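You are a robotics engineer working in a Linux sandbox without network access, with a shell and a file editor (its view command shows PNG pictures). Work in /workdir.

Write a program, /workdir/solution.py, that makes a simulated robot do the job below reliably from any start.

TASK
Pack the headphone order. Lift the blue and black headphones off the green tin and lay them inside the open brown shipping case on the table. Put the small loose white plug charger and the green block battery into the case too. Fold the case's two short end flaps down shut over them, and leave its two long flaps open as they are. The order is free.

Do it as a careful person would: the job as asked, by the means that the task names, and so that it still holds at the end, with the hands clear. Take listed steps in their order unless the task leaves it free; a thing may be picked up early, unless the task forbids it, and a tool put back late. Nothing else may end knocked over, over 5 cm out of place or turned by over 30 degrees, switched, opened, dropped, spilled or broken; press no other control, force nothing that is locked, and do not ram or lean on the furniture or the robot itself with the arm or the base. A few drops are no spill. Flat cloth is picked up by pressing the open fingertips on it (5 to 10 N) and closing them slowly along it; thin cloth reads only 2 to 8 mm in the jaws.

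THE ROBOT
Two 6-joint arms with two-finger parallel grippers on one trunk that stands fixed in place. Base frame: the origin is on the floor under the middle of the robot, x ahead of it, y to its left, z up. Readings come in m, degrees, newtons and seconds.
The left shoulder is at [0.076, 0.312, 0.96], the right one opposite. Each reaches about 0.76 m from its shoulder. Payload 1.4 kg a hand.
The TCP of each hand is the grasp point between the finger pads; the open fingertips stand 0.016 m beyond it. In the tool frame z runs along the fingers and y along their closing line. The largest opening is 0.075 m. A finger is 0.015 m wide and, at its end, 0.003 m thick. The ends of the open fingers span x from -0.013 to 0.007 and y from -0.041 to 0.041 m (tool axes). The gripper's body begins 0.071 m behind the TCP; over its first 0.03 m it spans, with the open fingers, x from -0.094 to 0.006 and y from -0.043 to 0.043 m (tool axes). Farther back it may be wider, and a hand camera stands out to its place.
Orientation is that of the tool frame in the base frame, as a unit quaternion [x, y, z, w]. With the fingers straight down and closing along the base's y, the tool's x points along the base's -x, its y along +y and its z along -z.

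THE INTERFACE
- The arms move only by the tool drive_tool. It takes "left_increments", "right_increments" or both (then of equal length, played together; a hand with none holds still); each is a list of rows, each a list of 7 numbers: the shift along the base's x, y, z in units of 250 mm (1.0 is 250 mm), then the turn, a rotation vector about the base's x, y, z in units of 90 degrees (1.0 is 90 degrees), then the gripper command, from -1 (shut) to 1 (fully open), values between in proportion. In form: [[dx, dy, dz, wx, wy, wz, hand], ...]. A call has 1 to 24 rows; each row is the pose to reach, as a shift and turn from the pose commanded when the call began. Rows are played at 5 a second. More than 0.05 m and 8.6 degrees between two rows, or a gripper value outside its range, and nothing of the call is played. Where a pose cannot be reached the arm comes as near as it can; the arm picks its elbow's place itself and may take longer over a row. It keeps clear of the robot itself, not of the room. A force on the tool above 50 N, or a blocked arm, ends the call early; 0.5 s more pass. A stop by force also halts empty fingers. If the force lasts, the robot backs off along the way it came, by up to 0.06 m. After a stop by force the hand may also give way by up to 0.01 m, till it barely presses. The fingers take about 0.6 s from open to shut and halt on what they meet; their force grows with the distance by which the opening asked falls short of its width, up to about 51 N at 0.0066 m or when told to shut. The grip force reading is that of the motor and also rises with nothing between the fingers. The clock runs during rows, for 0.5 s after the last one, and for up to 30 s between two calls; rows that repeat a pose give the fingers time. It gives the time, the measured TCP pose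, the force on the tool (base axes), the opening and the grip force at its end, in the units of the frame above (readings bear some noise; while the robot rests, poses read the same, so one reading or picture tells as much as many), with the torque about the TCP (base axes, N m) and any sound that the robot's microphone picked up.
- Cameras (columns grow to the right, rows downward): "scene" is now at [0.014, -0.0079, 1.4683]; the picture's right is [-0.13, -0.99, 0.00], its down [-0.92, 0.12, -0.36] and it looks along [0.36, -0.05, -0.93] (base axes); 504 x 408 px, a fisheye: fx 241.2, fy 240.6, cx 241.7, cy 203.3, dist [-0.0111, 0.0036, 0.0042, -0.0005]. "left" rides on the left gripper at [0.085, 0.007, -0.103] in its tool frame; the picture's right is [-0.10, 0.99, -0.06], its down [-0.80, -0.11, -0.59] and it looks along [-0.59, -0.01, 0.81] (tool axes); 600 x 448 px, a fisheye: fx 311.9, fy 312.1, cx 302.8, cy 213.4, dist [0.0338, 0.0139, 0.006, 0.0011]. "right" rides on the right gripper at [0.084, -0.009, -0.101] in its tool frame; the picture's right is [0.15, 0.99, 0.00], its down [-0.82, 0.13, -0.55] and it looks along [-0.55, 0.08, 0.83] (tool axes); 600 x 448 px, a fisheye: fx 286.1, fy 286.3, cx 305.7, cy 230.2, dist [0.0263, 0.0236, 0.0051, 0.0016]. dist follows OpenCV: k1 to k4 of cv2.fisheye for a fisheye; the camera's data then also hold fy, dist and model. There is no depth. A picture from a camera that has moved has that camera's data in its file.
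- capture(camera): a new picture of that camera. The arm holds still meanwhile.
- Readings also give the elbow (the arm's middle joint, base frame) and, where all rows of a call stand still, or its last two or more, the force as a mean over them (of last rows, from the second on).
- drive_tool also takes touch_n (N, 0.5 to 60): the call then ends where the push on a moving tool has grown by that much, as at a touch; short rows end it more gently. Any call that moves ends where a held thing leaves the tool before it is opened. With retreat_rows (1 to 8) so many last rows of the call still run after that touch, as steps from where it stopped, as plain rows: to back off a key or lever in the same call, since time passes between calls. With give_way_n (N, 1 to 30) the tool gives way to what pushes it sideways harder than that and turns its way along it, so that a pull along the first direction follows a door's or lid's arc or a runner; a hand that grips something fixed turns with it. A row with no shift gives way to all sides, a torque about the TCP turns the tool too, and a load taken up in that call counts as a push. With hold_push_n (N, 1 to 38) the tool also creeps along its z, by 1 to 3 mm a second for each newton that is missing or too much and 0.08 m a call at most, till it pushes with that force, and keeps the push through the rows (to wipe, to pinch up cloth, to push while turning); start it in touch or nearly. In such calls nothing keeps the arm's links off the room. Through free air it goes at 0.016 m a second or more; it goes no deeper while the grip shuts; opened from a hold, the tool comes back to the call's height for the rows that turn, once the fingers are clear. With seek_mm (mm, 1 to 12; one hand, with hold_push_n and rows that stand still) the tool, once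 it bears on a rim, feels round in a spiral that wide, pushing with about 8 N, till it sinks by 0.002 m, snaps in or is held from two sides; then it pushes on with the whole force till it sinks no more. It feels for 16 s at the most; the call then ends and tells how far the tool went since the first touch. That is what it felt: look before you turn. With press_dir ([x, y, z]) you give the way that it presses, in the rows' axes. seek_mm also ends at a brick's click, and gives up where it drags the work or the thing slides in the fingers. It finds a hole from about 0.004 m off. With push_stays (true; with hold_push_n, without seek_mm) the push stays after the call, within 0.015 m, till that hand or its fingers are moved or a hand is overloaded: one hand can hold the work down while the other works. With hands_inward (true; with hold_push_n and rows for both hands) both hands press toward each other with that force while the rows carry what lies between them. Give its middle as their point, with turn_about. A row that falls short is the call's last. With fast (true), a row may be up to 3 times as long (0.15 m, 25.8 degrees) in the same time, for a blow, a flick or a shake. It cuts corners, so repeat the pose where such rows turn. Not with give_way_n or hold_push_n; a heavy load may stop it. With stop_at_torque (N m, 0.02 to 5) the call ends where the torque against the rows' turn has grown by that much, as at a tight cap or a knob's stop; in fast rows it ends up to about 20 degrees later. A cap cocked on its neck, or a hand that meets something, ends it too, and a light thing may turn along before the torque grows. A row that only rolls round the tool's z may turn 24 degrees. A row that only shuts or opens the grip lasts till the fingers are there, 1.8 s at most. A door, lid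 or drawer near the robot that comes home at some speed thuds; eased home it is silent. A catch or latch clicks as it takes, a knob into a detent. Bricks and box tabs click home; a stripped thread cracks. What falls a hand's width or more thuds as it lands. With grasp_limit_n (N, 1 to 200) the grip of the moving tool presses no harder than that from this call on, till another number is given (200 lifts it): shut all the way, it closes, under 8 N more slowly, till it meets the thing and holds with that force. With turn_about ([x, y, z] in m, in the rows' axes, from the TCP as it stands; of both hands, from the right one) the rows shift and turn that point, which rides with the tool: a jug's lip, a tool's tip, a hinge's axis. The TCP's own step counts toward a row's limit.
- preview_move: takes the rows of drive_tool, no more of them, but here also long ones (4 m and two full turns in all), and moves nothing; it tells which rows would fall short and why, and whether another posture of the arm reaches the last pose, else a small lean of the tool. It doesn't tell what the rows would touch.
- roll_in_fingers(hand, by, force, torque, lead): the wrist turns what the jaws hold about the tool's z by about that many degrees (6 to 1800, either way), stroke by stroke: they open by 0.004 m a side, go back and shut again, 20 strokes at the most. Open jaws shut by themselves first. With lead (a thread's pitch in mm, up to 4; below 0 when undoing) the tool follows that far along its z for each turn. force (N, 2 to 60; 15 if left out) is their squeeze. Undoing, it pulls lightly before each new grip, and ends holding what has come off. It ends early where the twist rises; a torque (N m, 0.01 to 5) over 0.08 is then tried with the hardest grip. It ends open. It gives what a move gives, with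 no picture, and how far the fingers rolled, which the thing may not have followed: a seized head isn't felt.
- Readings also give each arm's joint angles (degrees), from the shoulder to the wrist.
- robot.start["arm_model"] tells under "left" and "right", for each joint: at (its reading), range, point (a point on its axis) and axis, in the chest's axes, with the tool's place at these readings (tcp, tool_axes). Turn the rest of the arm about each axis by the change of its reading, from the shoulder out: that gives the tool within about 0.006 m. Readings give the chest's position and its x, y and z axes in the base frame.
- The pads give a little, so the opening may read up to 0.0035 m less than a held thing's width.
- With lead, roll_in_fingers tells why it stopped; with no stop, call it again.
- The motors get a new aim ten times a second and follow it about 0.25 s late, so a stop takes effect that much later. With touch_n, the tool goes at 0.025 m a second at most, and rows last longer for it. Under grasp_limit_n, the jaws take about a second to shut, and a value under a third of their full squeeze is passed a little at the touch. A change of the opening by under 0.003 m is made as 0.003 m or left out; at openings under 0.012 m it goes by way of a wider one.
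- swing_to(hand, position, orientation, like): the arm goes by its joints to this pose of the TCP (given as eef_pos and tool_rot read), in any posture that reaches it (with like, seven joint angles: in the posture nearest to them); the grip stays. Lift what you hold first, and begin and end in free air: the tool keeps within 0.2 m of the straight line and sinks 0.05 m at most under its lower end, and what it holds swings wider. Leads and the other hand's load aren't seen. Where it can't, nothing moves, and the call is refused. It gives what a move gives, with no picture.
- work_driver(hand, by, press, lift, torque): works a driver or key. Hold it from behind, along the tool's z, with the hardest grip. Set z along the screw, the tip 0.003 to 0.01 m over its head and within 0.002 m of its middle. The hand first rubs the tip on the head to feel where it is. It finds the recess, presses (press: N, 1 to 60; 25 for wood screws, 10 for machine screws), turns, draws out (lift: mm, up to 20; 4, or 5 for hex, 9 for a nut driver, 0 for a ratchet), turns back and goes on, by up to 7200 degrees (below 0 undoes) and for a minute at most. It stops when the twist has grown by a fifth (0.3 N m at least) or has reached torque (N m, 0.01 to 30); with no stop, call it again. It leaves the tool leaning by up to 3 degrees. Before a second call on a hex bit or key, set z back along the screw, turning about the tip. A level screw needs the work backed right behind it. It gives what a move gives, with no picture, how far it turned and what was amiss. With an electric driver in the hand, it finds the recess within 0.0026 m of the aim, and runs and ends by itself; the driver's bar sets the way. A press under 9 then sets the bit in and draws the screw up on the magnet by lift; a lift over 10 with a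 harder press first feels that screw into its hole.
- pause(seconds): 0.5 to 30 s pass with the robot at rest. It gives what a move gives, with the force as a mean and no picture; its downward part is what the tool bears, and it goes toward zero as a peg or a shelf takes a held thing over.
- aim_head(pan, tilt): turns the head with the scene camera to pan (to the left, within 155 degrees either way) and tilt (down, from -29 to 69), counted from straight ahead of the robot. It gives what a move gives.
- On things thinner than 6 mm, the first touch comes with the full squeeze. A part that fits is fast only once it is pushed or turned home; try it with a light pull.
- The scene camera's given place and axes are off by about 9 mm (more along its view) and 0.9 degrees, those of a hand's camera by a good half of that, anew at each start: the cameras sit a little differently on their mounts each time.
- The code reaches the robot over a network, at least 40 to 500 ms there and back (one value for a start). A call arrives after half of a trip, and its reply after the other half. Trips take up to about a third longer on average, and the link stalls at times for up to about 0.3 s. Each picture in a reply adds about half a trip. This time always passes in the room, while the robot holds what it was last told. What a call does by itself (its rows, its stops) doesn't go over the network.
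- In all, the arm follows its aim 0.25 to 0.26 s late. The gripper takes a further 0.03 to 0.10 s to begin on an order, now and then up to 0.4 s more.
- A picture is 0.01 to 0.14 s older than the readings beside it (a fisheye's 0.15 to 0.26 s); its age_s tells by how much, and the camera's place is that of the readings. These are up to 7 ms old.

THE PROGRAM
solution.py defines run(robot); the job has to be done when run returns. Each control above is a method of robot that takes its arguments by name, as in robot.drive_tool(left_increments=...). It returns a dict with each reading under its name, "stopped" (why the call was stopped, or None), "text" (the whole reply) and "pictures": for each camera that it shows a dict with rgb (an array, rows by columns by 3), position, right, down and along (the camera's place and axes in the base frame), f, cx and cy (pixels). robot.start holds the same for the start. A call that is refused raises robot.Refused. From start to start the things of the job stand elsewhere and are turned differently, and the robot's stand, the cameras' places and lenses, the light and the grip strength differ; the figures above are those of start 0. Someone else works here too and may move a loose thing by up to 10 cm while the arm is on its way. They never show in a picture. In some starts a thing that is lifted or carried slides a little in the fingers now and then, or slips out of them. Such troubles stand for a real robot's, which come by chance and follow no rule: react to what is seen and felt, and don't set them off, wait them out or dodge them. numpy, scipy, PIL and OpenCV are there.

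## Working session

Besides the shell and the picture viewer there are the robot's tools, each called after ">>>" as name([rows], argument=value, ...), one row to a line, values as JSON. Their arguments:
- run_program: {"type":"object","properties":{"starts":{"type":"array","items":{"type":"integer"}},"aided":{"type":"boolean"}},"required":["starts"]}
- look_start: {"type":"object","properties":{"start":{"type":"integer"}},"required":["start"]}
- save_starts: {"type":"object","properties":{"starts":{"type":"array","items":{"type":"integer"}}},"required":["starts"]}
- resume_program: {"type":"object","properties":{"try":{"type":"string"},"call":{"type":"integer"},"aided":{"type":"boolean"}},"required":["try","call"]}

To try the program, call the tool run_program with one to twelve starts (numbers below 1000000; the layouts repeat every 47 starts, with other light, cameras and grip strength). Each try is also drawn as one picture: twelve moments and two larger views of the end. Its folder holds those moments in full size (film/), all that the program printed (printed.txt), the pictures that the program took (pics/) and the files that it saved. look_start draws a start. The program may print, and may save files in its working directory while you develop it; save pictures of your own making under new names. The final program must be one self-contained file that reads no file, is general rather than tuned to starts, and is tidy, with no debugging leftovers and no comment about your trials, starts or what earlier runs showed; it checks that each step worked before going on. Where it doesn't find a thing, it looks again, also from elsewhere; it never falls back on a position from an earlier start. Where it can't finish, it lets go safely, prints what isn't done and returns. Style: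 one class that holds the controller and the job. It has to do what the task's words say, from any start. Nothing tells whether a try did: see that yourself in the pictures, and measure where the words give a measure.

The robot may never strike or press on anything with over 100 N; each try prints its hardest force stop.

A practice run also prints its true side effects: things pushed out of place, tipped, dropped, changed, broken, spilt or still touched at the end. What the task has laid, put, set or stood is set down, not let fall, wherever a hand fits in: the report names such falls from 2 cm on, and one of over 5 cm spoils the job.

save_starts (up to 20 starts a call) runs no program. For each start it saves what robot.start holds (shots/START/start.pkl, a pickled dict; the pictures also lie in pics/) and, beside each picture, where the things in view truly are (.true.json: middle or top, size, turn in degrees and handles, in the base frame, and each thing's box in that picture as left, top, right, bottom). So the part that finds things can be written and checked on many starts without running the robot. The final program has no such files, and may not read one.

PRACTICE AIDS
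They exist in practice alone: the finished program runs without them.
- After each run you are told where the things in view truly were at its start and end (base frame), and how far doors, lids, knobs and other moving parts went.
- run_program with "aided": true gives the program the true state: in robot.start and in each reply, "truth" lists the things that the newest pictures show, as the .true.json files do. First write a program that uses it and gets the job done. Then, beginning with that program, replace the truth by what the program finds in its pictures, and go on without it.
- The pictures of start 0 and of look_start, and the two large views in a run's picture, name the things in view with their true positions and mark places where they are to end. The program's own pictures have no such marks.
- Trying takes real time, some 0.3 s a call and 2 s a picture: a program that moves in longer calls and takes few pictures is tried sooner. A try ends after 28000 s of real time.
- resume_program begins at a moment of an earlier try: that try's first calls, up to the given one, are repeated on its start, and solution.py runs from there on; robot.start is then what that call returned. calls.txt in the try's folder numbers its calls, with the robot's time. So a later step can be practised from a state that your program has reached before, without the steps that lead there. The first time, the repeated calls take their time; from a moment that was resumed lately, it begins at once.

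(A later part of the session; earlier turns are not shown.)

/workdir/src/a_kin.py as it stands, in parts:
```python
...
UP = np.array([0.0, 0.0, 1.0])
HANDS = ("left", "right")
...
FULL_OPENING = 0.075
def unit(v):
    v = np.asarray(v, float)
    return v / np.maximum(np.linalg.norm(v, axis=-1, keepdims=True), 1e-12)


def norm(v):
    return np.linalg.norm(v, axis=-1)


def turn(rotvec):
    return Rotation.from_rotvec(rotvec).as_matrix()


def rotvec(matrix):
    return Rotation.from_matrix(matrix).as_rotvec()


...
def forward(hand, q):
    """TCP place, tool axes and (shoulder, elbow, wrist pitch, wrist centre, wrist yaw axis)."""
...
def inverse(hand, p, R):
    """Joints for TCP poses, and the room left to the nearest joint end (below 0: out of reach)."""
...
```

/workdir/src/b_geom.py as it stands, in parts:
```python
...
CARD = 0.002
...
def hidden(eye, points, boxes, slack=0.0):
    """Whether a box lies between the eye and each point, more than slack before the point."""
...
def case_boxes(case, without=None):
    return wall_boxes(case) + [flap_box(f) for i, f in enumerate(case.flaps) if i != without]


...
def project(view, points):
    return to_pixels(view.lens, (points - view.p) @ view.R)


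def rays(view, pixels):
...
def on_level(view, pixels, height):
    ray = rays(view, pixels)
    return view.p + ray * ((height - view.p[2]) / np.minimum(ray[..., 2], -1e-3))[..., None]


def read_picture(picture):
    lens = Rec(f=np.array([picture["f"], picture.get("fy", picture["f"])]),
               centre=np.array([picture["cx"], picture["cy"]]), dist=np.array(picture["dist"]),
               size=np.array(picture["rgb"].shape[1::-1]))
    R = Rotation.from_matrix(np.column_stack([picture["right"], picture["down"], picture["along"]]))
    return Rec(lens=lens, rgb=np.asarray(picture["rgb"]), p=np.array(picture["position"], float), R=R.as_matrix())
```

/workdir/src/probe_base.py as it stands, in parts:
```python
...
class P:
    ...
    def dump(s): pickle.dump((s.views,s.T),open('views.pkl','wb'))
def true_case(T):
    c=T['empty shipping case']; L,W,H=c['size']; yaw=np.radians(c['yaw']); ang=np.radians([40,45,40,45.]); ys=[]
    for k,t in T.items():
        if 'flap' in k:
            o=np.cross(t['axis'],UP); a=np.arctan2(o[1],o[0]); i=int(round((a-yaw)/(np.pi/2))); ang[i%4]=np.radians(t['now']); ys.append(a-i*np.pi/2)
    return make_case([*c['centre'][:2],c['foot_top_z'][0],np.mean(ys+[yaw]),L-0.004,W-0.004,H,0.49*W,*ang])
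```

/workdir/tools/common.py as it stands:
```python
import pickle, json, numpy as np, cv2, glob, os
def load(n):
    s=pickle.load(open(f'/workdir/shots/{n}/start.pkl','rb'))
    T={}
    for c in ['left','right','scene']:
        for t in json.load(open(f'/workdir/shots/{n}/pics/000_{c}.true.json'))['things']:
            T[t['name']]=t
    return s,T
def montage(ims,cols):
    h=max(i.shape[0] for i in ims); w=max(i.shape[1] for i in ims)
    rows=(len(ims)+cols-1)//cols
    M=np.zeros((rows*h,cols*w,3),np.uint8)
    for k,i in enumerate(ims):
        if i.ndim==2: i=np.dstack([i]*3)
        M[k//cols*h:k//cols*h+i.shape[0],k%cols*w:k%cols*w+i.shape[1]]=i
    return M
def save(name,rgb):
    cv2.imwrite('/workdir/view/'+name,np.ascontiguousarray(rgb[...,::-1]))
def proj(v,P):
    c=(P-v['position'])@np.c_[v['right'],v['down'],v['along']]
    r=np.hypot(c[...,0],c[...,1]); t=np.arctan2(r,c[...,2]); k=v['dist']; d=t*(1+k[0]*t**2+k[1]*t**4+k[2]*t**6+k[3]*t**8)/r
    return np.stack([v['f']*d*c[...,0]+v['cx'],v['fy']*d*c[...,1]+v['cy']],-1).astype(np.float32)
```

View /workdir/view/m.png

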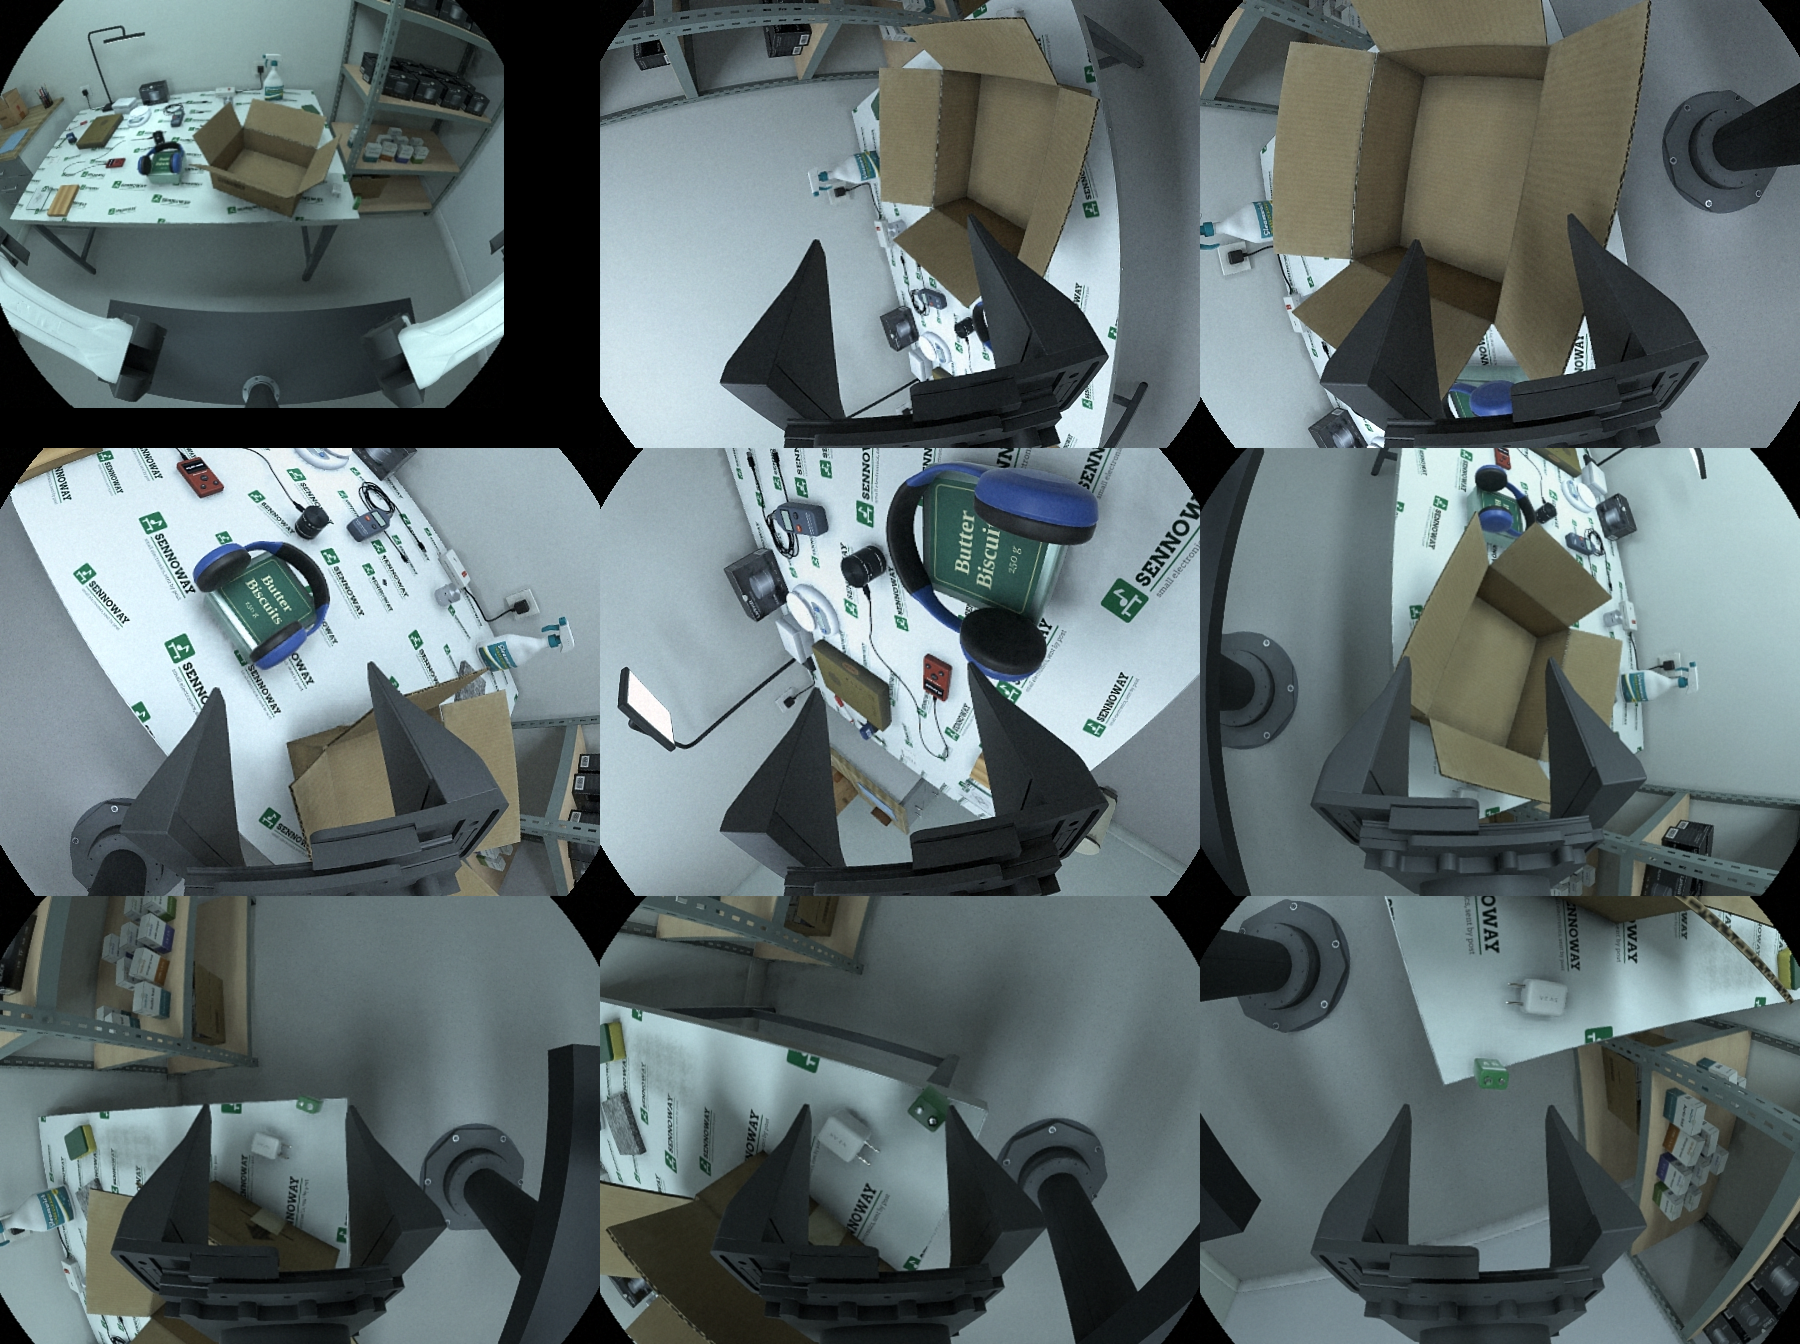

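```bash
cd /workdir && cat > tools/lib.py <<'E'
import sys,os,time; sys.path.insert(0,'/workdir/tools')
os.environ['OPENBLAS_NUM_THREADS']='1'
from common import *
for f in sorted(glob.glob('/workdir/src/[a-f]_*.py'))+['/workdir/src/probe_base.py']:
    exec(compile(open(f).read(),f,'exec'))
np.set_printoptions(precision=3,suppress=True,linewidth=200,legacy='1.25')
def getviews(run):
    V,T=pickle.load(open(f'/workdir/runs/{run}/views.pkl','rb')); out=[]
    for v in V:
        w=read_picture(v); w.camera=v['cam']; w.tag=v['tag']; w.st=v['st']
        if w.camera!='scene':
            w.tcp=np.array(w.st[w.camera+'_eef_pos']); w.tool=Rotation.from_quat(w.st[w.camera+'_tool_rot']).as_matrix()
            w.opening=w.st[w.camera+'_opening']
        out.append(w)
    return out,T
E
python3 - <<'E'
import sys; sys.path.insert(0,'tools')
from lib import *
for n in [0,4,8]:
    V,T=getviews(f'006_start{n}'); c=true_case(T)
    for v in V[:1]+V[2:3]+V[6:7]+V[8:9]+V[12:13]:
        a=cv2.blur(v.rgb.astype(np.float32),(3,3))[::4,::4]+4; px=np.dstack(np.meshgrid(np.arange(0,v.rgb.shape[1],4),np.arange(0,v.rgb.shape[0],4)))
        ch=np.log(a[...,[0,2]]/a[...,1:2]); P=on_level(v,px,c.table); inc=hidden(v.p,P,case_boxes(c)); inc2=ndimage.binary_erosion(inc,iterations=1 if v.camera=='scene' else 5)&(px[...,1]<(200 if v.camera!='scene' else 500))
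        tb=~inc&(norm(P-c.foot)<0.35); g=a[...,1]; tb&=g>np.percentile(g[tb],80)
        w=np.median(ch[tb],0); br=g>np.percentile(g,92)
        print(n,v.camera,'white',w,int(np.median(g[tb])),'bright',np.median(ch[br],0)-w,'all',np.median(ch[g>25],0)-w,'case',np.percentile(ch[inc2]-w,[10,50,90],axis=0).T.ravel().round(2) if inc2.any() else '')
ims=[]
for h in HANDS:
    acc=[]
    for n in range(60):
        s,T=load(n); v=read_picture(s['pictures'][h]); p=np.array(s[h+'_eef_pos']); R=Rotation.from_quat(s[h+'_tool_rot']).as_matrix()
        y,z=np.meshgrid(np.arange(-0.09,0.09,0.00025),np.arange(0.03,-0.11,-0.00025))
        im=cv2.remap(v.rgb[...,1],project(v,p+np.dstack([y*0+0.004,y,z])@R.T).astype(np.float32),None,cv2.INTER_LINEAR)
        acc.append(im/np.percentile(v.rgb[...,1],80))
    m=np.clip(np.median(acc,0)*255,0,255).astype(np.uint8); m=np.dstack([m]*3); m[::40]=m[::40]//2+np.uint8([100,100,0]); m[:,::40]=m[:,::40]//2+np.uint8([100,100,0]); m[120]=[255,0,0]; m[:,360]=[255,0,0]; ims.append(m)
save('m.png',montage(ims,2))
E
```

```text
0 scene white [-0.124  0.013] 194 bright [ 0.014 -0.006] all [ 0.002 -0.02 ] case [ 0.18  0.19  0.22 -0.3  -0.25 -0.24]
0 left white [-0.109  0.112] 202 bright [ 0.016 -0.007] all [ 0.008 -0.014] case [ 0.2   0.21  0.22 -0.24 -0.23 -0.21]
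0 left white [-0.11   0.114] 190 bright [ 0.009 -0.004] all [ 0.014 -0.031] case [ 0.2   0.22  0.25 -0.27 -0.23 -0.22]
0 right white [-0.038  0.058] 213 bright [-0.001 -0.006] all [ 0.005 -0.015] case [ 0.15  0.17  0.28 -0.34 -0.23 -0.22]
0 right white [-0.039  0.069] 182 bright [-0.001 -0.   ] all [ 0.011 -0.039] case [ 0.16  0.19  0.21 -0.33 -0.27 -0.22]
4 scene white [-0.11   0.033] 200 bright [ 0.028 -0.032] all [ 0.001 -0.027] case [ 0.17  0.18  0.21 -0.22 -0.19 -0.18]
4 left white [-0.125  0.028] 218 bright [ 0.001 -0.003] all [ 0.007 -0.01 ] case [ 0.15  0.16  0.19 -0.24 -0.21 -0.2 ]
4 left white [-0.126  0.029] 192 bright [ 0.013 -0.013] all [ 0.003 -0.003] case [ 0.14  0.15  0.16 -0.22 -0.2  -0.19]
4 right white [-0.061  0.081] 216 bright [-0.009 -0.041] all [0.002 0.003] case [ 0.15  0.16  0.21 -0.21 -0.19 -0.18]
4 right white [-0.066  0.086] 170 bright [-0.002 -0.04 ] all [ 0.005 -0.004] case [ 0.17  0.17  0.18 -0.21 -0.2  -0.19]
8 scene white [-0.144 -0.018] 191 bright [0.003 0.006] all [ 0.004 -0.019] case [ 0.14  0.17  0.2  -0.35 -0.29 -0.25]
8 left white [ 0.002 -0.042] 234 bright [-0.  0.] all [ 0.009 -0.012] case [ 0.15  0.16  0.17 -0.25 -0.24 -0.23]
8 left white [ 0.002 -0.041] 244 bright [-0.001  0.011] all [-0.002 -0.003] case [ 0.13  0.14  0.15 -0.24 -0.23 -0.22]
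8 right white [-0.106  0.018] 138 bright [0.002 0.022] all [-0.     0.005] case [ 0.15  0.16  0.19 -0.25 -0.22 -0.21]
8 right white [-0.11   0.042] 163 bright [ 0.007 -0.007] all [ 0.01  -0.027] case [ 0.1   0.2   0.21 -0.32 -0.3  -0.2 ]
```

View /workdir/view/m.png

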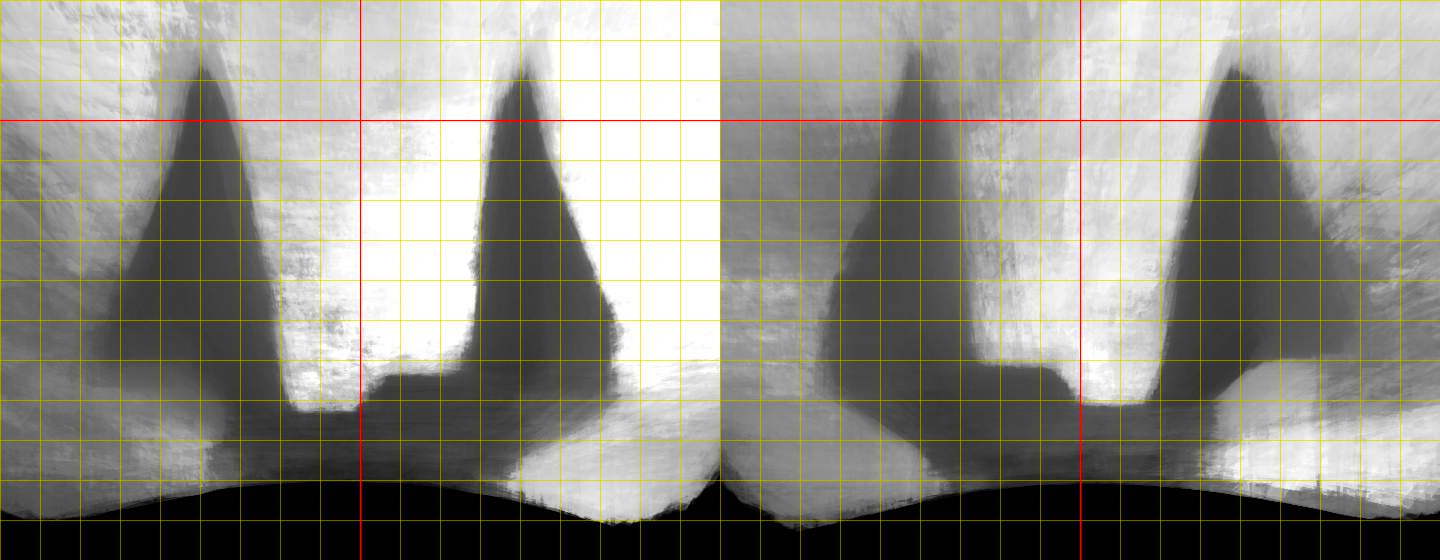

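```bash
cd /workdir && cat > src/c_case.py <<'E'


# ---------------------------------------------------------------- pictures
FINGER_HULL = np.array([[0.004, 0, 0.016], [0.004, 0.004, 0.016], [0.004, 0.031, -0.048],
                        [0.004, 0.031, -0.062], [0.004, 0, -0.062], [-0.09, 0, -0.055], [-0.09, 0.02, -0.07]])
CORNERS = np.array([[x, y, z] for x in (-1, 1) for y in (-1, 1) for z in (-1, 1)], float)


def ramp(x, low, high):
    return np.clip((x - low) / (high - low), 0, 1)


def sample(image, pixels):
    """Bilinear values of an image at pixels of any shape; 0 outside of it."""
    flat = np.asarray(pixels, np.float32).reshape(-1, 2)
    grid = np.zeros((len(flat) // 1024 + 1, 1024, 2), np.float32)
    grid.reshape(-1, 2)[:len(flat)] = flat
    values = cv2.remap(image, grid, None, cv2.INTER_LINEAR).reshape((-1,) + image.shape[2:])
    return values[:len(flat)].reshape(np.shape(pixels)[:-1] + image.shape[2:])


def fill_hull(mask, pixels, value=1):
    hull = cv2.convexHull(np.round(np.reshape(pixels, (-1, 2)) * 8).astype(np.int32))
    return cv2.fillConvexPoly(mask, hull, value, shift=3)


def disc(radius):
    return cv2.getStructuringElement(cv2.MORPH_ELLIPSE, (2 * int(radius) + 1,) * 2)


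def free_sight(lens, mount=None, opening=FULL_OPENING, margin=8):
    """1 where a picture shows the room: within the lens's circle and beside the hand's own fingers."""
    cols, rows = lens.size
    blocked = np.ones((rows, cols), np.uint8)
    cv2.circle(blocked, tuple(int(c) for c in lens.centre), int(1.06 * lens.f[0]), 0, -1)
    if mount is not None:
        finger = FINGER_HULL + [0, opening / 2, 0]
        for part in (finger, finger * [1, -1, 1], CORNERS * [0.05, 0.05, 0.02] + [-0.044, 0, -0.08]):
            fill_hull(blocked, project(mount, (part[:, None] + part) / 2))
    return 1 - cv2.dilate(blocked, disc(margin)).astype(np.float32)


def colour_cast(rgb):
    """Logarithm of the colour of a picture's brightest parts, which are white or grey."""
    pixels = cv2.blur(rgb, (5, 5))[::3, ::3].reshape(-1, 3) + 4.0
    pixels = pixels[pixels.max(1) < 254]
    pixels = pixels[pixels[:, 1] >= np.percentile(pixels[:, 1], 90)]
    return np.median(np.log(pixels / pixels[:, 1:2]), 0)


def develop(view, cast):
    """Adds the white-balanced picture and its colour classes to a view."""
    view.colour = ((view.rgb + 4.0) / np.exp(cast)).astype(np.float32)
    view.grey = view.colour.mean(2)
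    logs = np.log(cv2.GaussianBlur(view.colour, (0, 0), 1.0))
    view.red, view.blue = logs[..., 0] - logs[..., 1], logs[..., 2] - logs[..., 1]
    view.brown = ramp(view.red - view.blue, 0.10, 0.24) * ramp(view.red, 0.01, 0.07) * ramp(view.red, 0.7, 0.5)


def solve(residuals, x, scale, rounds=2):
    """Gauss-Newton steps; residuals(x) gives robustly weighted and plain residuals, in deviations."""
    x = np.array(x, float)
    for _ in range(rounds):
        robust, plain = residuals(x)
        weight = np.r_[1 / np.sqrt(1 + (robust / 0.6) ** 2), np.ones(len(plain))]
        r = np.r_[robust, plain]
        J = np.column_stack([np.concatenate(residuals(x + d)) - r for d in np.diag(scale) * 1e-3]) * 1e3
        J *= weight[:, None]
        x -= scale * np.linalg.solve(J.T @ J + 1e-3 * np.eye(len(x)), J.T @ (r * weight))
    return x


def edge_frames(view, points, directions):
    """Pixels of edge points, with the edge's tangent and normal in the picture."""
    pixels = project(view, points)
    tangent = unit(project(view, points + 0.001 * directions) - pixels)
    return pixels, tangent, tangent[..., ::-1] * [1, -1]


def profiles(image, pixels, tangent, normal, offsets, width=2.0):
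    """Picture values across edges, averaged over a short way along them."""
    line = pixels[:, None] + offsets[:, None] * normal[:, None]
    return sum(sample(image, line + t * width * tangent[:, None]) for t in (-1, -0.5, 0, 0.5, 1)) / 5


def peaks(score, offsets):
    """Place (to a part of a step) and height of each row's highest value."""
    best = score[:, 1:-1].argmax(1) + 1
    a, b, c = (score[np.arange(len(score)), best + k] for k in (-1, 0, 1))
    part = np.clip((a - c) / np.minimum(2 * (a - 2 * b + c), -1e-9), -0.5, 0.5)
    return offsets[best] + part * (offsets[1] - offsets[0]), b


# ---------------------------------------------------------------- finding the case
def case_edges(case, count=12):
    """Points along the case's edges, and the edges' directions."""
    lines = []
    for f in case.flaps:
        a, b, tip = -f.half * f.side, f.half * f.side, f.hinge + f.length * f.up
        foot, floor = f.wall + CARD * f.out, f.wall - CARD * f.out + 2.5 * CARD * UP
        c, d = 0.985 * a, 0.985 * b
        lines += [(tip + c, tip + d), (f.hinge + c, tip + c), (f.hinge + d, tip + d), (f.hinge + a, f.hinge + b),
                  (f.wall + a, f.hinge + a), (foot + a, foot + b), (floor + a, floor + b)]
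    lines = np.array(lines)
    t = (np.arange(count)[:, None] + 0.7) / (count + 0.4)
    span = lines[:, 1] - lines[:, 0]
    return (lines[:, None, 0] + t * span[:, None]).reshape(-1, 3), np.repeat(unit(span), count, 0)


def visible_edges(view, case, count=12):
    """Edge points in sight; normals of outline points look away from the cardboard."""
    points, directions = case_edges(case, count)
    pixels, tangent, normal = edge_frames(view, points, directions)
    boxes = [(m, axes, np.array(half) - 0.8 * CARD) for m, axes, half in case_boxes(case)]
    index = np.flatnonzero((sample(view.free, pixels) > 0.99) & ~hidden(view.p, points, boxes, 0.0015))
    pixels, tangent, normal = pixels[index], tangent[index], normal[index]
    solid = case_boxes(case)[4:] + [(case.foot + UP * case.size[2] / 2, case.axes, case.size / 2 + CARD)]
    aside = normal * (0.007 * view.lens.f[0] / norm(points[index] - view.p))[:, None]
    ahead, behind = hidden(view.p, view.p + 2 * rays(view, np.array([pixels + aside, pixels - aside])), solid)
    normal[ahead & ~behind] *= -1
    return index, pixels, tangent, normal, ahead != behind


def match_case(view, case, reach):
    """Finds each visible edge point of the case in the picture, within reach pixels of the model."""
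    index, pixels, tangent, normal, outline = visible_edges(view, case)
    offsets = np.arange(-reach - 4, reach + 5.0)
    colour, brown, free = (profiles(image, pixels, tangent, normal, offsets)
                           for image in (view.colour, view.brown, view.free))
    slope = norm(np.gradient(colour, axis=1))
    contrast = slope / (ndimage.maximum_filter1d(norm(colour), 9, 1) + 20)
    leaving = ndimage.correlate1d(brown, np.array([1, 1, 1, 0, 0, 0, -1, -1, -1]) / 3, 1)
    kind = np.where(outline[:, None], ramp(leaving, 0.1, 0.5), ramp(ndimage.uniform_filter1d(brown, 9, 1), 0.4, 0.7))
    if reach > 12:
        kind *= outline[:, None]
    score = kind * np.sqrt(contrast) * (ndimage.minimum_filter1d(free, 7, 1) > 0.99)
    score *= np.exp(-0.5 * (offsets / (reach + 1)) ** 2)
    shift, height = peaks(score[:, 3:-3], offsets[3:-3])
    found = height > 0.09
    close = found & (np.abs(shift) < 2.0)
    return Rec(index=index[found], normal=normal[found], pixels=(pixels + shift[:, None] * normal)[found],
               seen=index, close=close, outline=outline)


def edge_misfit(view, points, match):
    return ((project(view, points[match.index]) - match.pixels) * match.normal).sum(1)


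def shifted(view, d):
    """The view with its camera moved by d[:3] and turned by d[3:]."""
    return Rec(**{**vars(view), "p": view.p + d[:3], "R": turn(d[3:]) @ view.R})
E
cat >> tools/lib.py <<'E'
def prep(V):
    for cam in set(v.camera for v in V):
        vs=[v for v in V if v.camera==cam]; cs=np.array([colour_cast(v.rgb) for v in vs]); w=cs[:,0]-cs[:,2]
        cast=np.median(cs[w<w.min()+0.12],0)
        for v in vs:
            develop(v,cast)
            if cam=='scene': v.free=free_sight(v.lens)
            else:
                v.mount=Rec(lens=v.lens,p=v.tool.T@(v.p-v.tcp),R=v.tool.T@v.R); v.free=free_sight(v.lens,v.mount,v.opening,14)
def draw(v,case=None,m=None,k=1):
    im=(v.rgb*(0.6+0.4*v.free[...,None])).astype(np.uint8)
    if k!=1: im=cv2.resize(im,None,fx=k,fy=k,interpolation=cv2.INTER_CUBIC)
    if case is not None:
        i,px,t,n,o=visible_edges(v,case)
        for p,oo in zip(px,o): cv2.circle(im,tuple(np.int32(np.round((p+.5)*k-.5))),1,(255,0,0) if oo else (0,0,255),-1)
    if m is not None:
        for p in m.pixels: cv2.circle(im,tuple(np.int32(np.round((p+.5)*k-.5))),1,(0,255,0),-1)
    return im
E
cat > tools/t_pose.py <<'E'
from lib import *
out={}; ims=[]
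for n in range(12):
    V,T=getviews(f'006_start{n}'); c=true_case(T); prep(V); pts=case_edges(c)[0]; out[n]=[]
    for k,v in enumerate(V):
        sd=np.r_[[0.02]*3,[0.08]*3]; d=np.zeros(6)
        for reach in [40,40,25,15,8,8,4,4,3]:
            m=match_case(shifted(v,d),c,reach)
            d=solve(lambda d:(edge_misfit(shifted(v,d),pts,m)/(reach/2),d/sd),d,sd)
        w=shifted(v,d); m=match_case(w,c,3)
        out[n].append((v.camera,v.tag,d,len(m.seen),m.close.sum(),v.st,v.p,v.R,np.sqrt(np.mean(edge_misfit(w,pts,m)**2)) if len(m.index) else 0))
        if n==10 and k in [0,2,4,8,5,11]: ims.append(draw(w,c))
pickle.dump(out,open('/workdir/view/poses.pkl','wb'))
save('m.png',montage(ims,3))
for n in [0,10]:
    for cam,tag,d,seen,close,st,p,R,rms in out[n]:
        if close>60:
            s=''
            if cam!='scene':
                tool=Rotation.from_quat(st[cam+'_tool_rot']).as_matrix(); tcp=np.array(st[cam+'_eef_pos'])
                s='tool '+str(np.degrees(d[3:]@tool).round(1))+' tcp '+str((1000*(p+d[:3]+turn(d[3:])@(tcp-p)-tcp)).round())+' q '+str(np.degrees(inverse(cam,tcp,tool)[0]).round())
            print(n,cam,close,seen,'%.2f'%rms,(d[:3]*1000).round(),np.degrees(d[3:]).round(1),s)
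E
cd tools && time python3 t_pose.py
```

```text
0 scene 218 226 0.72 [ 3. -3. -7.] [-0.1  0.2  0.6] 
0 scene 226 232 0.75 [ 3. -2. -9.] [-0.2 -0.1  0.4] 
0 left 108 117 0.89 [  3. -10.  -1.] [ 1.5 -0.5 -0.8] tool [-0.3  1.   1.4] tcp [ 4. -7. -1.] q [-35.  23.  49.  79.  36.  98.]
0 left 169 183 0.91 [ 2. -8.  4.] [ 1.4 -1.  -1.5] tool [-1.   0.8  1.9] tcp [ 3. -6.  3.] q [-41.  29.  53.  73.  29.  81.]
0 left 168 184 1.00 [ -2. -12. -11.] [ 3.4 -1.4 -1. ] tool [-0.1 -2.5  2.9] tcp [ 1. -7. -8.] q [ -12.   36.   68.   40.  -30. -108.]
0 left 135 150 0.96 [  1. -14.  -5.] [ 1.  -1.2 -2.7] tool [-1.2  1.3  2.5] tcp [  1. -10.  -6.] q [-15.  35.  61.  82.  10.  96.]
0 right 186 198 0.90 [ 1. -1. -8.] [-2.3  2.2 -0.7] tool [ 2.3 -2.3  0.4] tcp [ -3.  -6. -10.] q [ 9. 11. 65. 67. 24. 99.]
0 right 210 220 1.02 [ 4. -2.  2.] [-2.8  0.7 -0.5] tool [-2.5  1.  -1.2] tcp [ 4. -7. -2.] q [  43.   24.   65.   45.  -11. -102.]
0 right 174 183 0.91 [ 4. -4.  3.] [-2.9  0.6 -0. ] tool [-2.   1.8 -1.2] tcp [ 3. -7. -3.] q [ 38.  20.  89.  31.  -0. -80.]
0 right 74 86 1.03 [-3.  5. -5.] [-2.5  1.7  1.1] tool [ 2.  -2.5 -0.4] tcp [-5.  0. -2.] q [ 4. 19. 84. 80. 17. 92.]
0 right 86 94 0.89 [ 0.  8. -5.] [-1.7  2.5  0.4] tool [ 2.3 -1.9  0.7] tcp [-5.  5. -6.] q [-10.  24. 111.  35.  38.  89.]
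0 right 79 93 1.13 [3. 3. 9.] [-2.6  1.1  0.1] tool [-1.6  1.4 -1.8] tcp [ 1. -3.  8.] q [ 33.  24.  89.  46. -34. -92.]
10 scene 213 220 0.57 [-5.  1. -4.] [ 0.1  0.2 -0.2] 
10 scene 215 227 0.67 [-4.  0. -6.] [ 0.1  0.2 -0.2] 
10 left 175 195 1.01 [ -6.  -9. -21.] [ 4.1 -2.4 -0.2] tool [ 0.7 -2.1  4.2] tcp [ -3.  -5. -15.] q [ -34.    5.   65.   50.    4. -109.]
10 left 174 198 1.09 [ -3. -13.   2.] [ 3.9 -2.2 -1.2] tool [0.6 2.5 3.9] tcp [-0. -6. -3.] q [-32.  28.  41.  70.   5. 106.]
10 left 148 166 1.00 [ -9. -14. -14.] [ 3.4 -2.  -2.1] tool [-0.1 -2.6  3.7] tcp [ -5.  -8. -12.] q [ -13.   36.   50.   68.  -29. -104.]
10 right 132 157 1.12 [-8. -1. -6.] [ 0.3  0.2 -0.4] tool [-0.2  0.1  0.5] tcp [-8. -1. -6.] q [ 14.   1.  80.  55.  36. 109.]
10 right 157 174 0.95 [1. 7. 1.] [-0.4  1.4 -0.2] tool [ 1.3 -0.5  0.3] tcp [-2.  6. -1.] q [ 21.  24.  50.  60.   4. 110.]
10 right 135 146 0.99 [-7.  4. -2.] [ 0.1  0.7 -0.2] tool [0.6 0.1 0.5] tcp [-8.  4. -4.] q [17. 32. 54. 52. 14. 88.]
10 right 75 82 0.79 [-1. -1. -1.] [ 0.4  1.  -0.6] tool [-1.1 -0.4  0.4] tcp [-2. -1. -1.] q [   9.    4.  113.   26.  -22. -107.]
real	0m10.071s
user	0m9.838s
sys	0m0.200s
```

View /workdir/view/m.png

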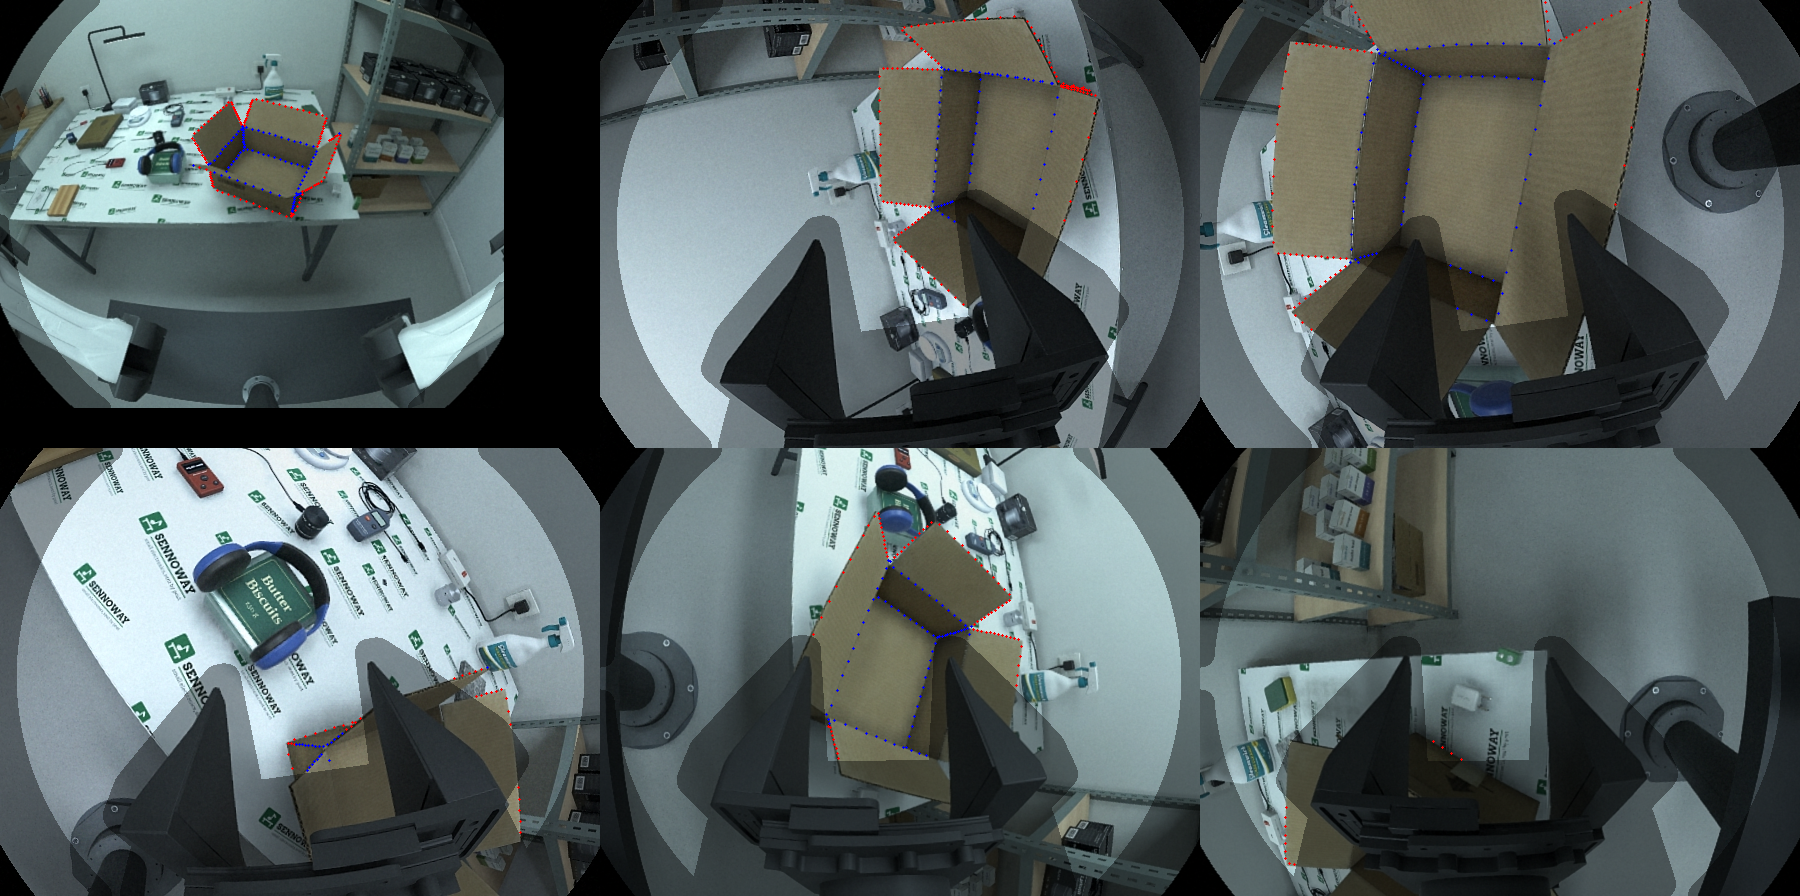

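```bash
cd /workdir && python3 - <<'E'
s=open('src/c_case.py').read()
s=s.replace('''# ---------------------------------------------------------------- finding the case
''','''TIP_OUTLINE = np.array([[-0.030, 0.0375, -0.014], [-0.006, 0.0375, 0.016], [0.004, 0.0375, 0.016],
                        [0.004, 0.0405, 0.016], [0.004, 0.0485, -0.012]])
TIP_POINTS = np.array([[0.004, 0.039, 0.016], [0.004, -0.039, 0.016]])


def find_fingertips(mount, pictures):
    """Pixels of the two open fingertips, from the mean of a hand camera's pictures."""
    mean = cv2.GaussianBlur(np.mean([np.log(p.mean(2) + 10) for p in pictures], 0).astype(np.float32), (0, 0), 0.8)
    shifts = np.stack(np.meshgrid(np.arange(-30, 31.0), np.arange(-30, 31.0)), -1).reshape(-1, 1, 2)
    t = np.linspace(0.05, 0.95, 10)[:, None, None]
    tips = []
    for side, tip in zip((1, -1), TIP_POINTS):
        outline = TIP_OUTLINE * [1, side, 1]
        span = np.diff(outline, axis=0)
        pixels, _, normal = edge_frames(mount, outline[:-1] + t * span, unit(span))
        pixels, normal = pixels.reshape(-1, 2) + shifts, 1.5 * side * normal.reshape(-1, 2)
        score = np.tanh(3 * (sample(mean, pixels + normal) - sample(mean, pixels - normal))).mean(1)
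        tips.append(project(mount, tip) + shifts[score.argmax(), 0])
    return np.array(tips)


# ---------------------------------------------------------------- finding the case
''')
open('src/c_case.py','w').write(s)
E
cat > tools/t_cal.py <<'E'
from lib import *
out=pickle.load(open('/workdir/view/poses.pkl','rb')); ims=[]; X=[]; RES=[]; circ=[]
for n in range(12):
    V,T=getviews(f'006_start{n}'); c=true_case(T); prep(V); pts=case_edges(c)[0]
    for cam in ['scene','left','right']:
        vs=[v for v in V if v.camera==cam]; mx=cv2.blur(np.max([v.rgb.max(2) for v in vs],0),(5,5)); yy,xx=np.nonzero(mx[:150]<14); r=np.hypot(xx-vs[0].lens.centre[0],yy-vs[0].lens.centre[1]); r=r[r>200]
        circ.append((round(r.min()/vs[0].lens.f[0],2)) if len(r) else 0)
    for h in HANDS:
        vs=[(v,o) for v,o in zip(V,out[n]) if v.camera==h]; mt=vs[0][0].mount
        tips=find_fingertips(mt,[v.rgb for v,o in vs]); t1=find_fingertips(mt,[v.rgb for v,o in vs[:2]])
        for t in tips:
            im=cv2.resize(cv2.getRectSubPix(np.mean([v.rgb for v,o in vs],0).astype(np.uint8),(41,41),tuple(t)),None,fx=3,fy=3); cv2.circle(im,(61,61),2,(255,0,0),-1); ims.append(im)
        vs=[(v,o) for v,o in vs if o[4]>100]
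        ms=[match_case(shifted(v,o[2]),c,3) for v,o in vs]; qs=[inverse(h,v.tcp,v.tool)[0] for v,o in vs]
        def cams(x):
            m=shifted(mt,x[6:12]); r=[]
            for q in qs:
                p,R,_=forward(h,q+x[:6]); r.append(Rec(lens=mt.lens,p=p+R@m.p,R=R@m.R))
            return m,r
        sd=np.r_[np.radians([1,1,1,3,3,3]),[0.004]*3,[0.006]*3]
        def res(x):
            m,r=cams(x)
            return np.concatenate([edge_misfit(w,pts,mm) for w,mm in zip(r,ms)])/6,np.r_[x/sd,(project(m,TIP_POINTS)-tips).ravel()/2]
        x=solve(res,np.zeros(12),sd,12); m,r=cams(x); X.append(x)
        e=[np.r_[1000*(v.p+o[2][:3]-w.p),np.degrees(rotvec(turn(o[2][3:])@v.R@w.R.T))] for w,(v,o) in zip(r,vs)]; RES+=e
        print(n,h[0],len(vs),np.degrees(x[:6]).round(1),(x[6:9]*1000).round(),np.degrees(x[9:]).round(1),'tip',np.abs(project(m,TIP_POINTS)-tips).max().round(1),np.abs(t1-tips).max().round(),'res',np.sqrt(np.mean(np.square(e),0)).round(1))
X=np.array(X); print(np.degrees(X[:,:6]).mean(0),np.degrees(X[:,:6]).std(0),X[:,6:].mean(0),X[:,6:].std(0)); print(np.mean(RES,0),np.std(RES,0)); print(np.reshape(circ,(-1,3)).T)
save('m.png',montage(ims,12))
E
cd tools && time python3 t_cal.py
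```

```text
0 l 4 [-1.  -0.1 -0.4  0.   2.2  1.9] [-6.  3.  4.] [-0.1 -0.3 -0. ] tip 1.1 1.0 res [3.  4.6 3.8 0.8 0.4 0.4]
0 r 3 [-0.2  0.6 -0.2  1.8 -1.7 -1.1] [ 1. -5. -1.] [ 0.2 -0.2 -0. ] tip 1.5 1.0 res [2.3 1.7 1.5 0.2 0.3 0.2]
1 l 3 [ 0.4 -0.2  0.5  1.1 -0.9 -1.7] [-3.  7.  1.] [ 0.  -0.3 -0.1] tip 1.0 0.0 res [2.1 2.3 1.7 0.3 0.3 0.1]
1 r 3 [-0.6  1.5 -0.2  2.9 -0.8  1. ] [-0.  4.  7.] [-0.6  0.7 -0.1] tip 2.1 1.0 res [8.4 3.2 2.4 0.4 1.1 0.4]
2 l 3 [-0.5  0.9 -0.6  1.2  1.4  1.3] [-4.  2.  3.] [ 0.2 -0.7 -0. ] tip 1.3 0.0 res [5.4 5.2 2.1 0.8 0.7 0.1]
2 r 3 [-1.   2.1 -1.   3.   0.  -3.7] [ 3.  3. -8.] [-0.2 -0.3 -0.1] tip 0.7 0.0 res [2.1 3.4 1.5 0.3 0.2 0.3]
3 l 3 [-1.3 -0.9  0.4 -0.3  1.9 -3.9] [3. 3. 4.] [-0.   0.  -0.1] tip 1.7 1.0 res [3.4 4.6 3.  0.5 0.4 0.3]
3 r 5 [ 0.   0.7 -0.4  1.6 -0.  -2.5] [-10.   0.   5.] [-0.5  0.1  0. ] tip 1.4 0.0 res [4.  2.9 3.2 0.4 0.5 0.3]
4 l 4 [ 0.7  0.5 -0.3  1.5 -0.9 -3.3] [ 4.  2. -9.] [ 0.1 -0.6  0. ] tip 1.3 0.0 res [4.2 3.7 3.3 0.5 0.7 0.5]
4 r 4 [-0.5  1.3 -0.8  1.8  0.4 -1.5] [-2.  2.  5.] [-0.5  0.2 -0.1] tip 0.7 1.0 res [2.7 4.3 3.1 0.6 0.5 0.3]
5 l 4 [-0.2 -1.4  1.4 -2.7 -1.4 -0.9] [1. 7. 2.] [ 0.1 -0.4 -0.1] tip 3.4 1.0 res [10.2  5.   5.7  0.5  0.9  0.6]
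5 r 3 [ 1.2 -0.5 -0.1 -0.3 -2.2 -2.3] [-1. -0.  0.] [-0.1 -0.  -0. ] tip 0.8 0.0 res [5.5 3.  3.1 0.3 0.8 0.4]
6 l 3 [ 0.   0.4 -0.1  0.8 -0.   1.4] [ 4. -3.  4.] [0.  0.2 0. ] tip 0.5 1.0 res [5.3 4.7 2.2 0.5 0.6 0.6]
6 r 4 [-1.7  0.8 -1.   2.9  3.1 -1.2] [-1. -0. -1.] [-0.7  0.4 -0.1] tip 2.7 1.0 res [4.  2.  3.1 0.  0.5 0.2]
7 l 4 [-0.5 -0.6  1.2 -2.4  0.7 -0.7] [ 3. -0. -4.] [-0.6  0.1  0. ] tip 2.6 1.0 res [7.  3.9 3.4 0.5 0.9 0.4]
7 r 3 [-1.3  0.7 -0.1  1.1  2.3 -2.3] [-3.  3. -2.] [-0.1  0.2 -0.2] tip 1.5 1.0 res [4.  3.3 1.5 0.4 0.6 0.1]
8 l 3 [ 0.6  0.6 -0.3  1.  -0.9  0.9] [-10.   7.   6.] [-0.6 -0.2 -0.2] tip 1.4 0.0 res [0.9 2.9 2.8 0.5 0.2 0.1]
8 r 3 [ 0.1  0.8  0.1  0.9 -1.1 -1.5] [-4. -0. -1.] [-0.2  0.4 -0.1] tip 1.7 1.0 res [1.6 6.1 4.5 0.8 0.3 0.3]
9 l 3 [ 0.9 -1.3  0.3  0.3 -2.3 -1.9] [ 5. -2. -7.] [-0.  -0.3 -0. ] tip 1.2 1.0 res [1.9 8.7 3.6 1.  0.4 0.5]
9 r 3 [ 0.6 -0.7  1.  -0.7  0.1 -1.1] [-4. -3.  1.] [ 0.3 -0.4  0.1] tip 1.9 0.0 res [1.1 4.5 5.5 0.5 0.4 0.3]
10 l 3 [-0.7  0.  -0.1  0.6  2.2  3.2] [2. 2. 6.] [-0.1 -0.2  0. ] tip 1.7 1.0 res [5.2 3.6 4.8 0.3 0.8 0.3]
10 r 3 [ 0.3  0.1  0.1  1.  -0.5  0.3] [ 6. -1. -1.] [-0.2  0.  -0. ] tip 1.0 0.0 res [4.  3.8 4.7 0.5 0.7 0.1]
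11 l 3 [-0.6  0.8 -0.4  0.7  2.6 -0.1] [-7. -1.  5.] [-0.1  0.3  0. ] tip 1.5 1.0 res [5.7 4.1 3.6 0.6 0.7 0.3]
11 r 3 [-0.2 -0.2  0.  -0.8  0.9  0.4] [-2. -0.  4.] [-0.1 -0.7 -0.1] tip 2.6 1.0 res [4.1 6.7 2.8 0.9 0.5 0.2]
[-0.221  0.238 -0.038  0.707  0.219 -0.809] [0.742 0.843 0.603 1.411 1.537 1.789] [-0.001  0.001  0.001 -0.003 -0.002 -0.001] [0.004 0.003 0.004 0.005 0.006 0.001]
[-1.034  0.088 -1.569  0.01  -0.184  0.028] [4.617 4.305 3.067 0.546 0.576 0.338]
[[1.12 1.12 1.11 1.09 1.16 1.11 1.17 1.11 1.19 1.19 1.14 1.04]
 [0.   1.23 1.16 1.18 0.   1.25 1.25 1.23 1.23 1.22 1.23 1.3 ]
 [1.22 1.25 1.23 1.31 1.24 1.26 1.22 1.2  1.22 0.   1.22 0.  ]]
real	0m7.166s
user	0m6.985s
sys	0m0.223s
```

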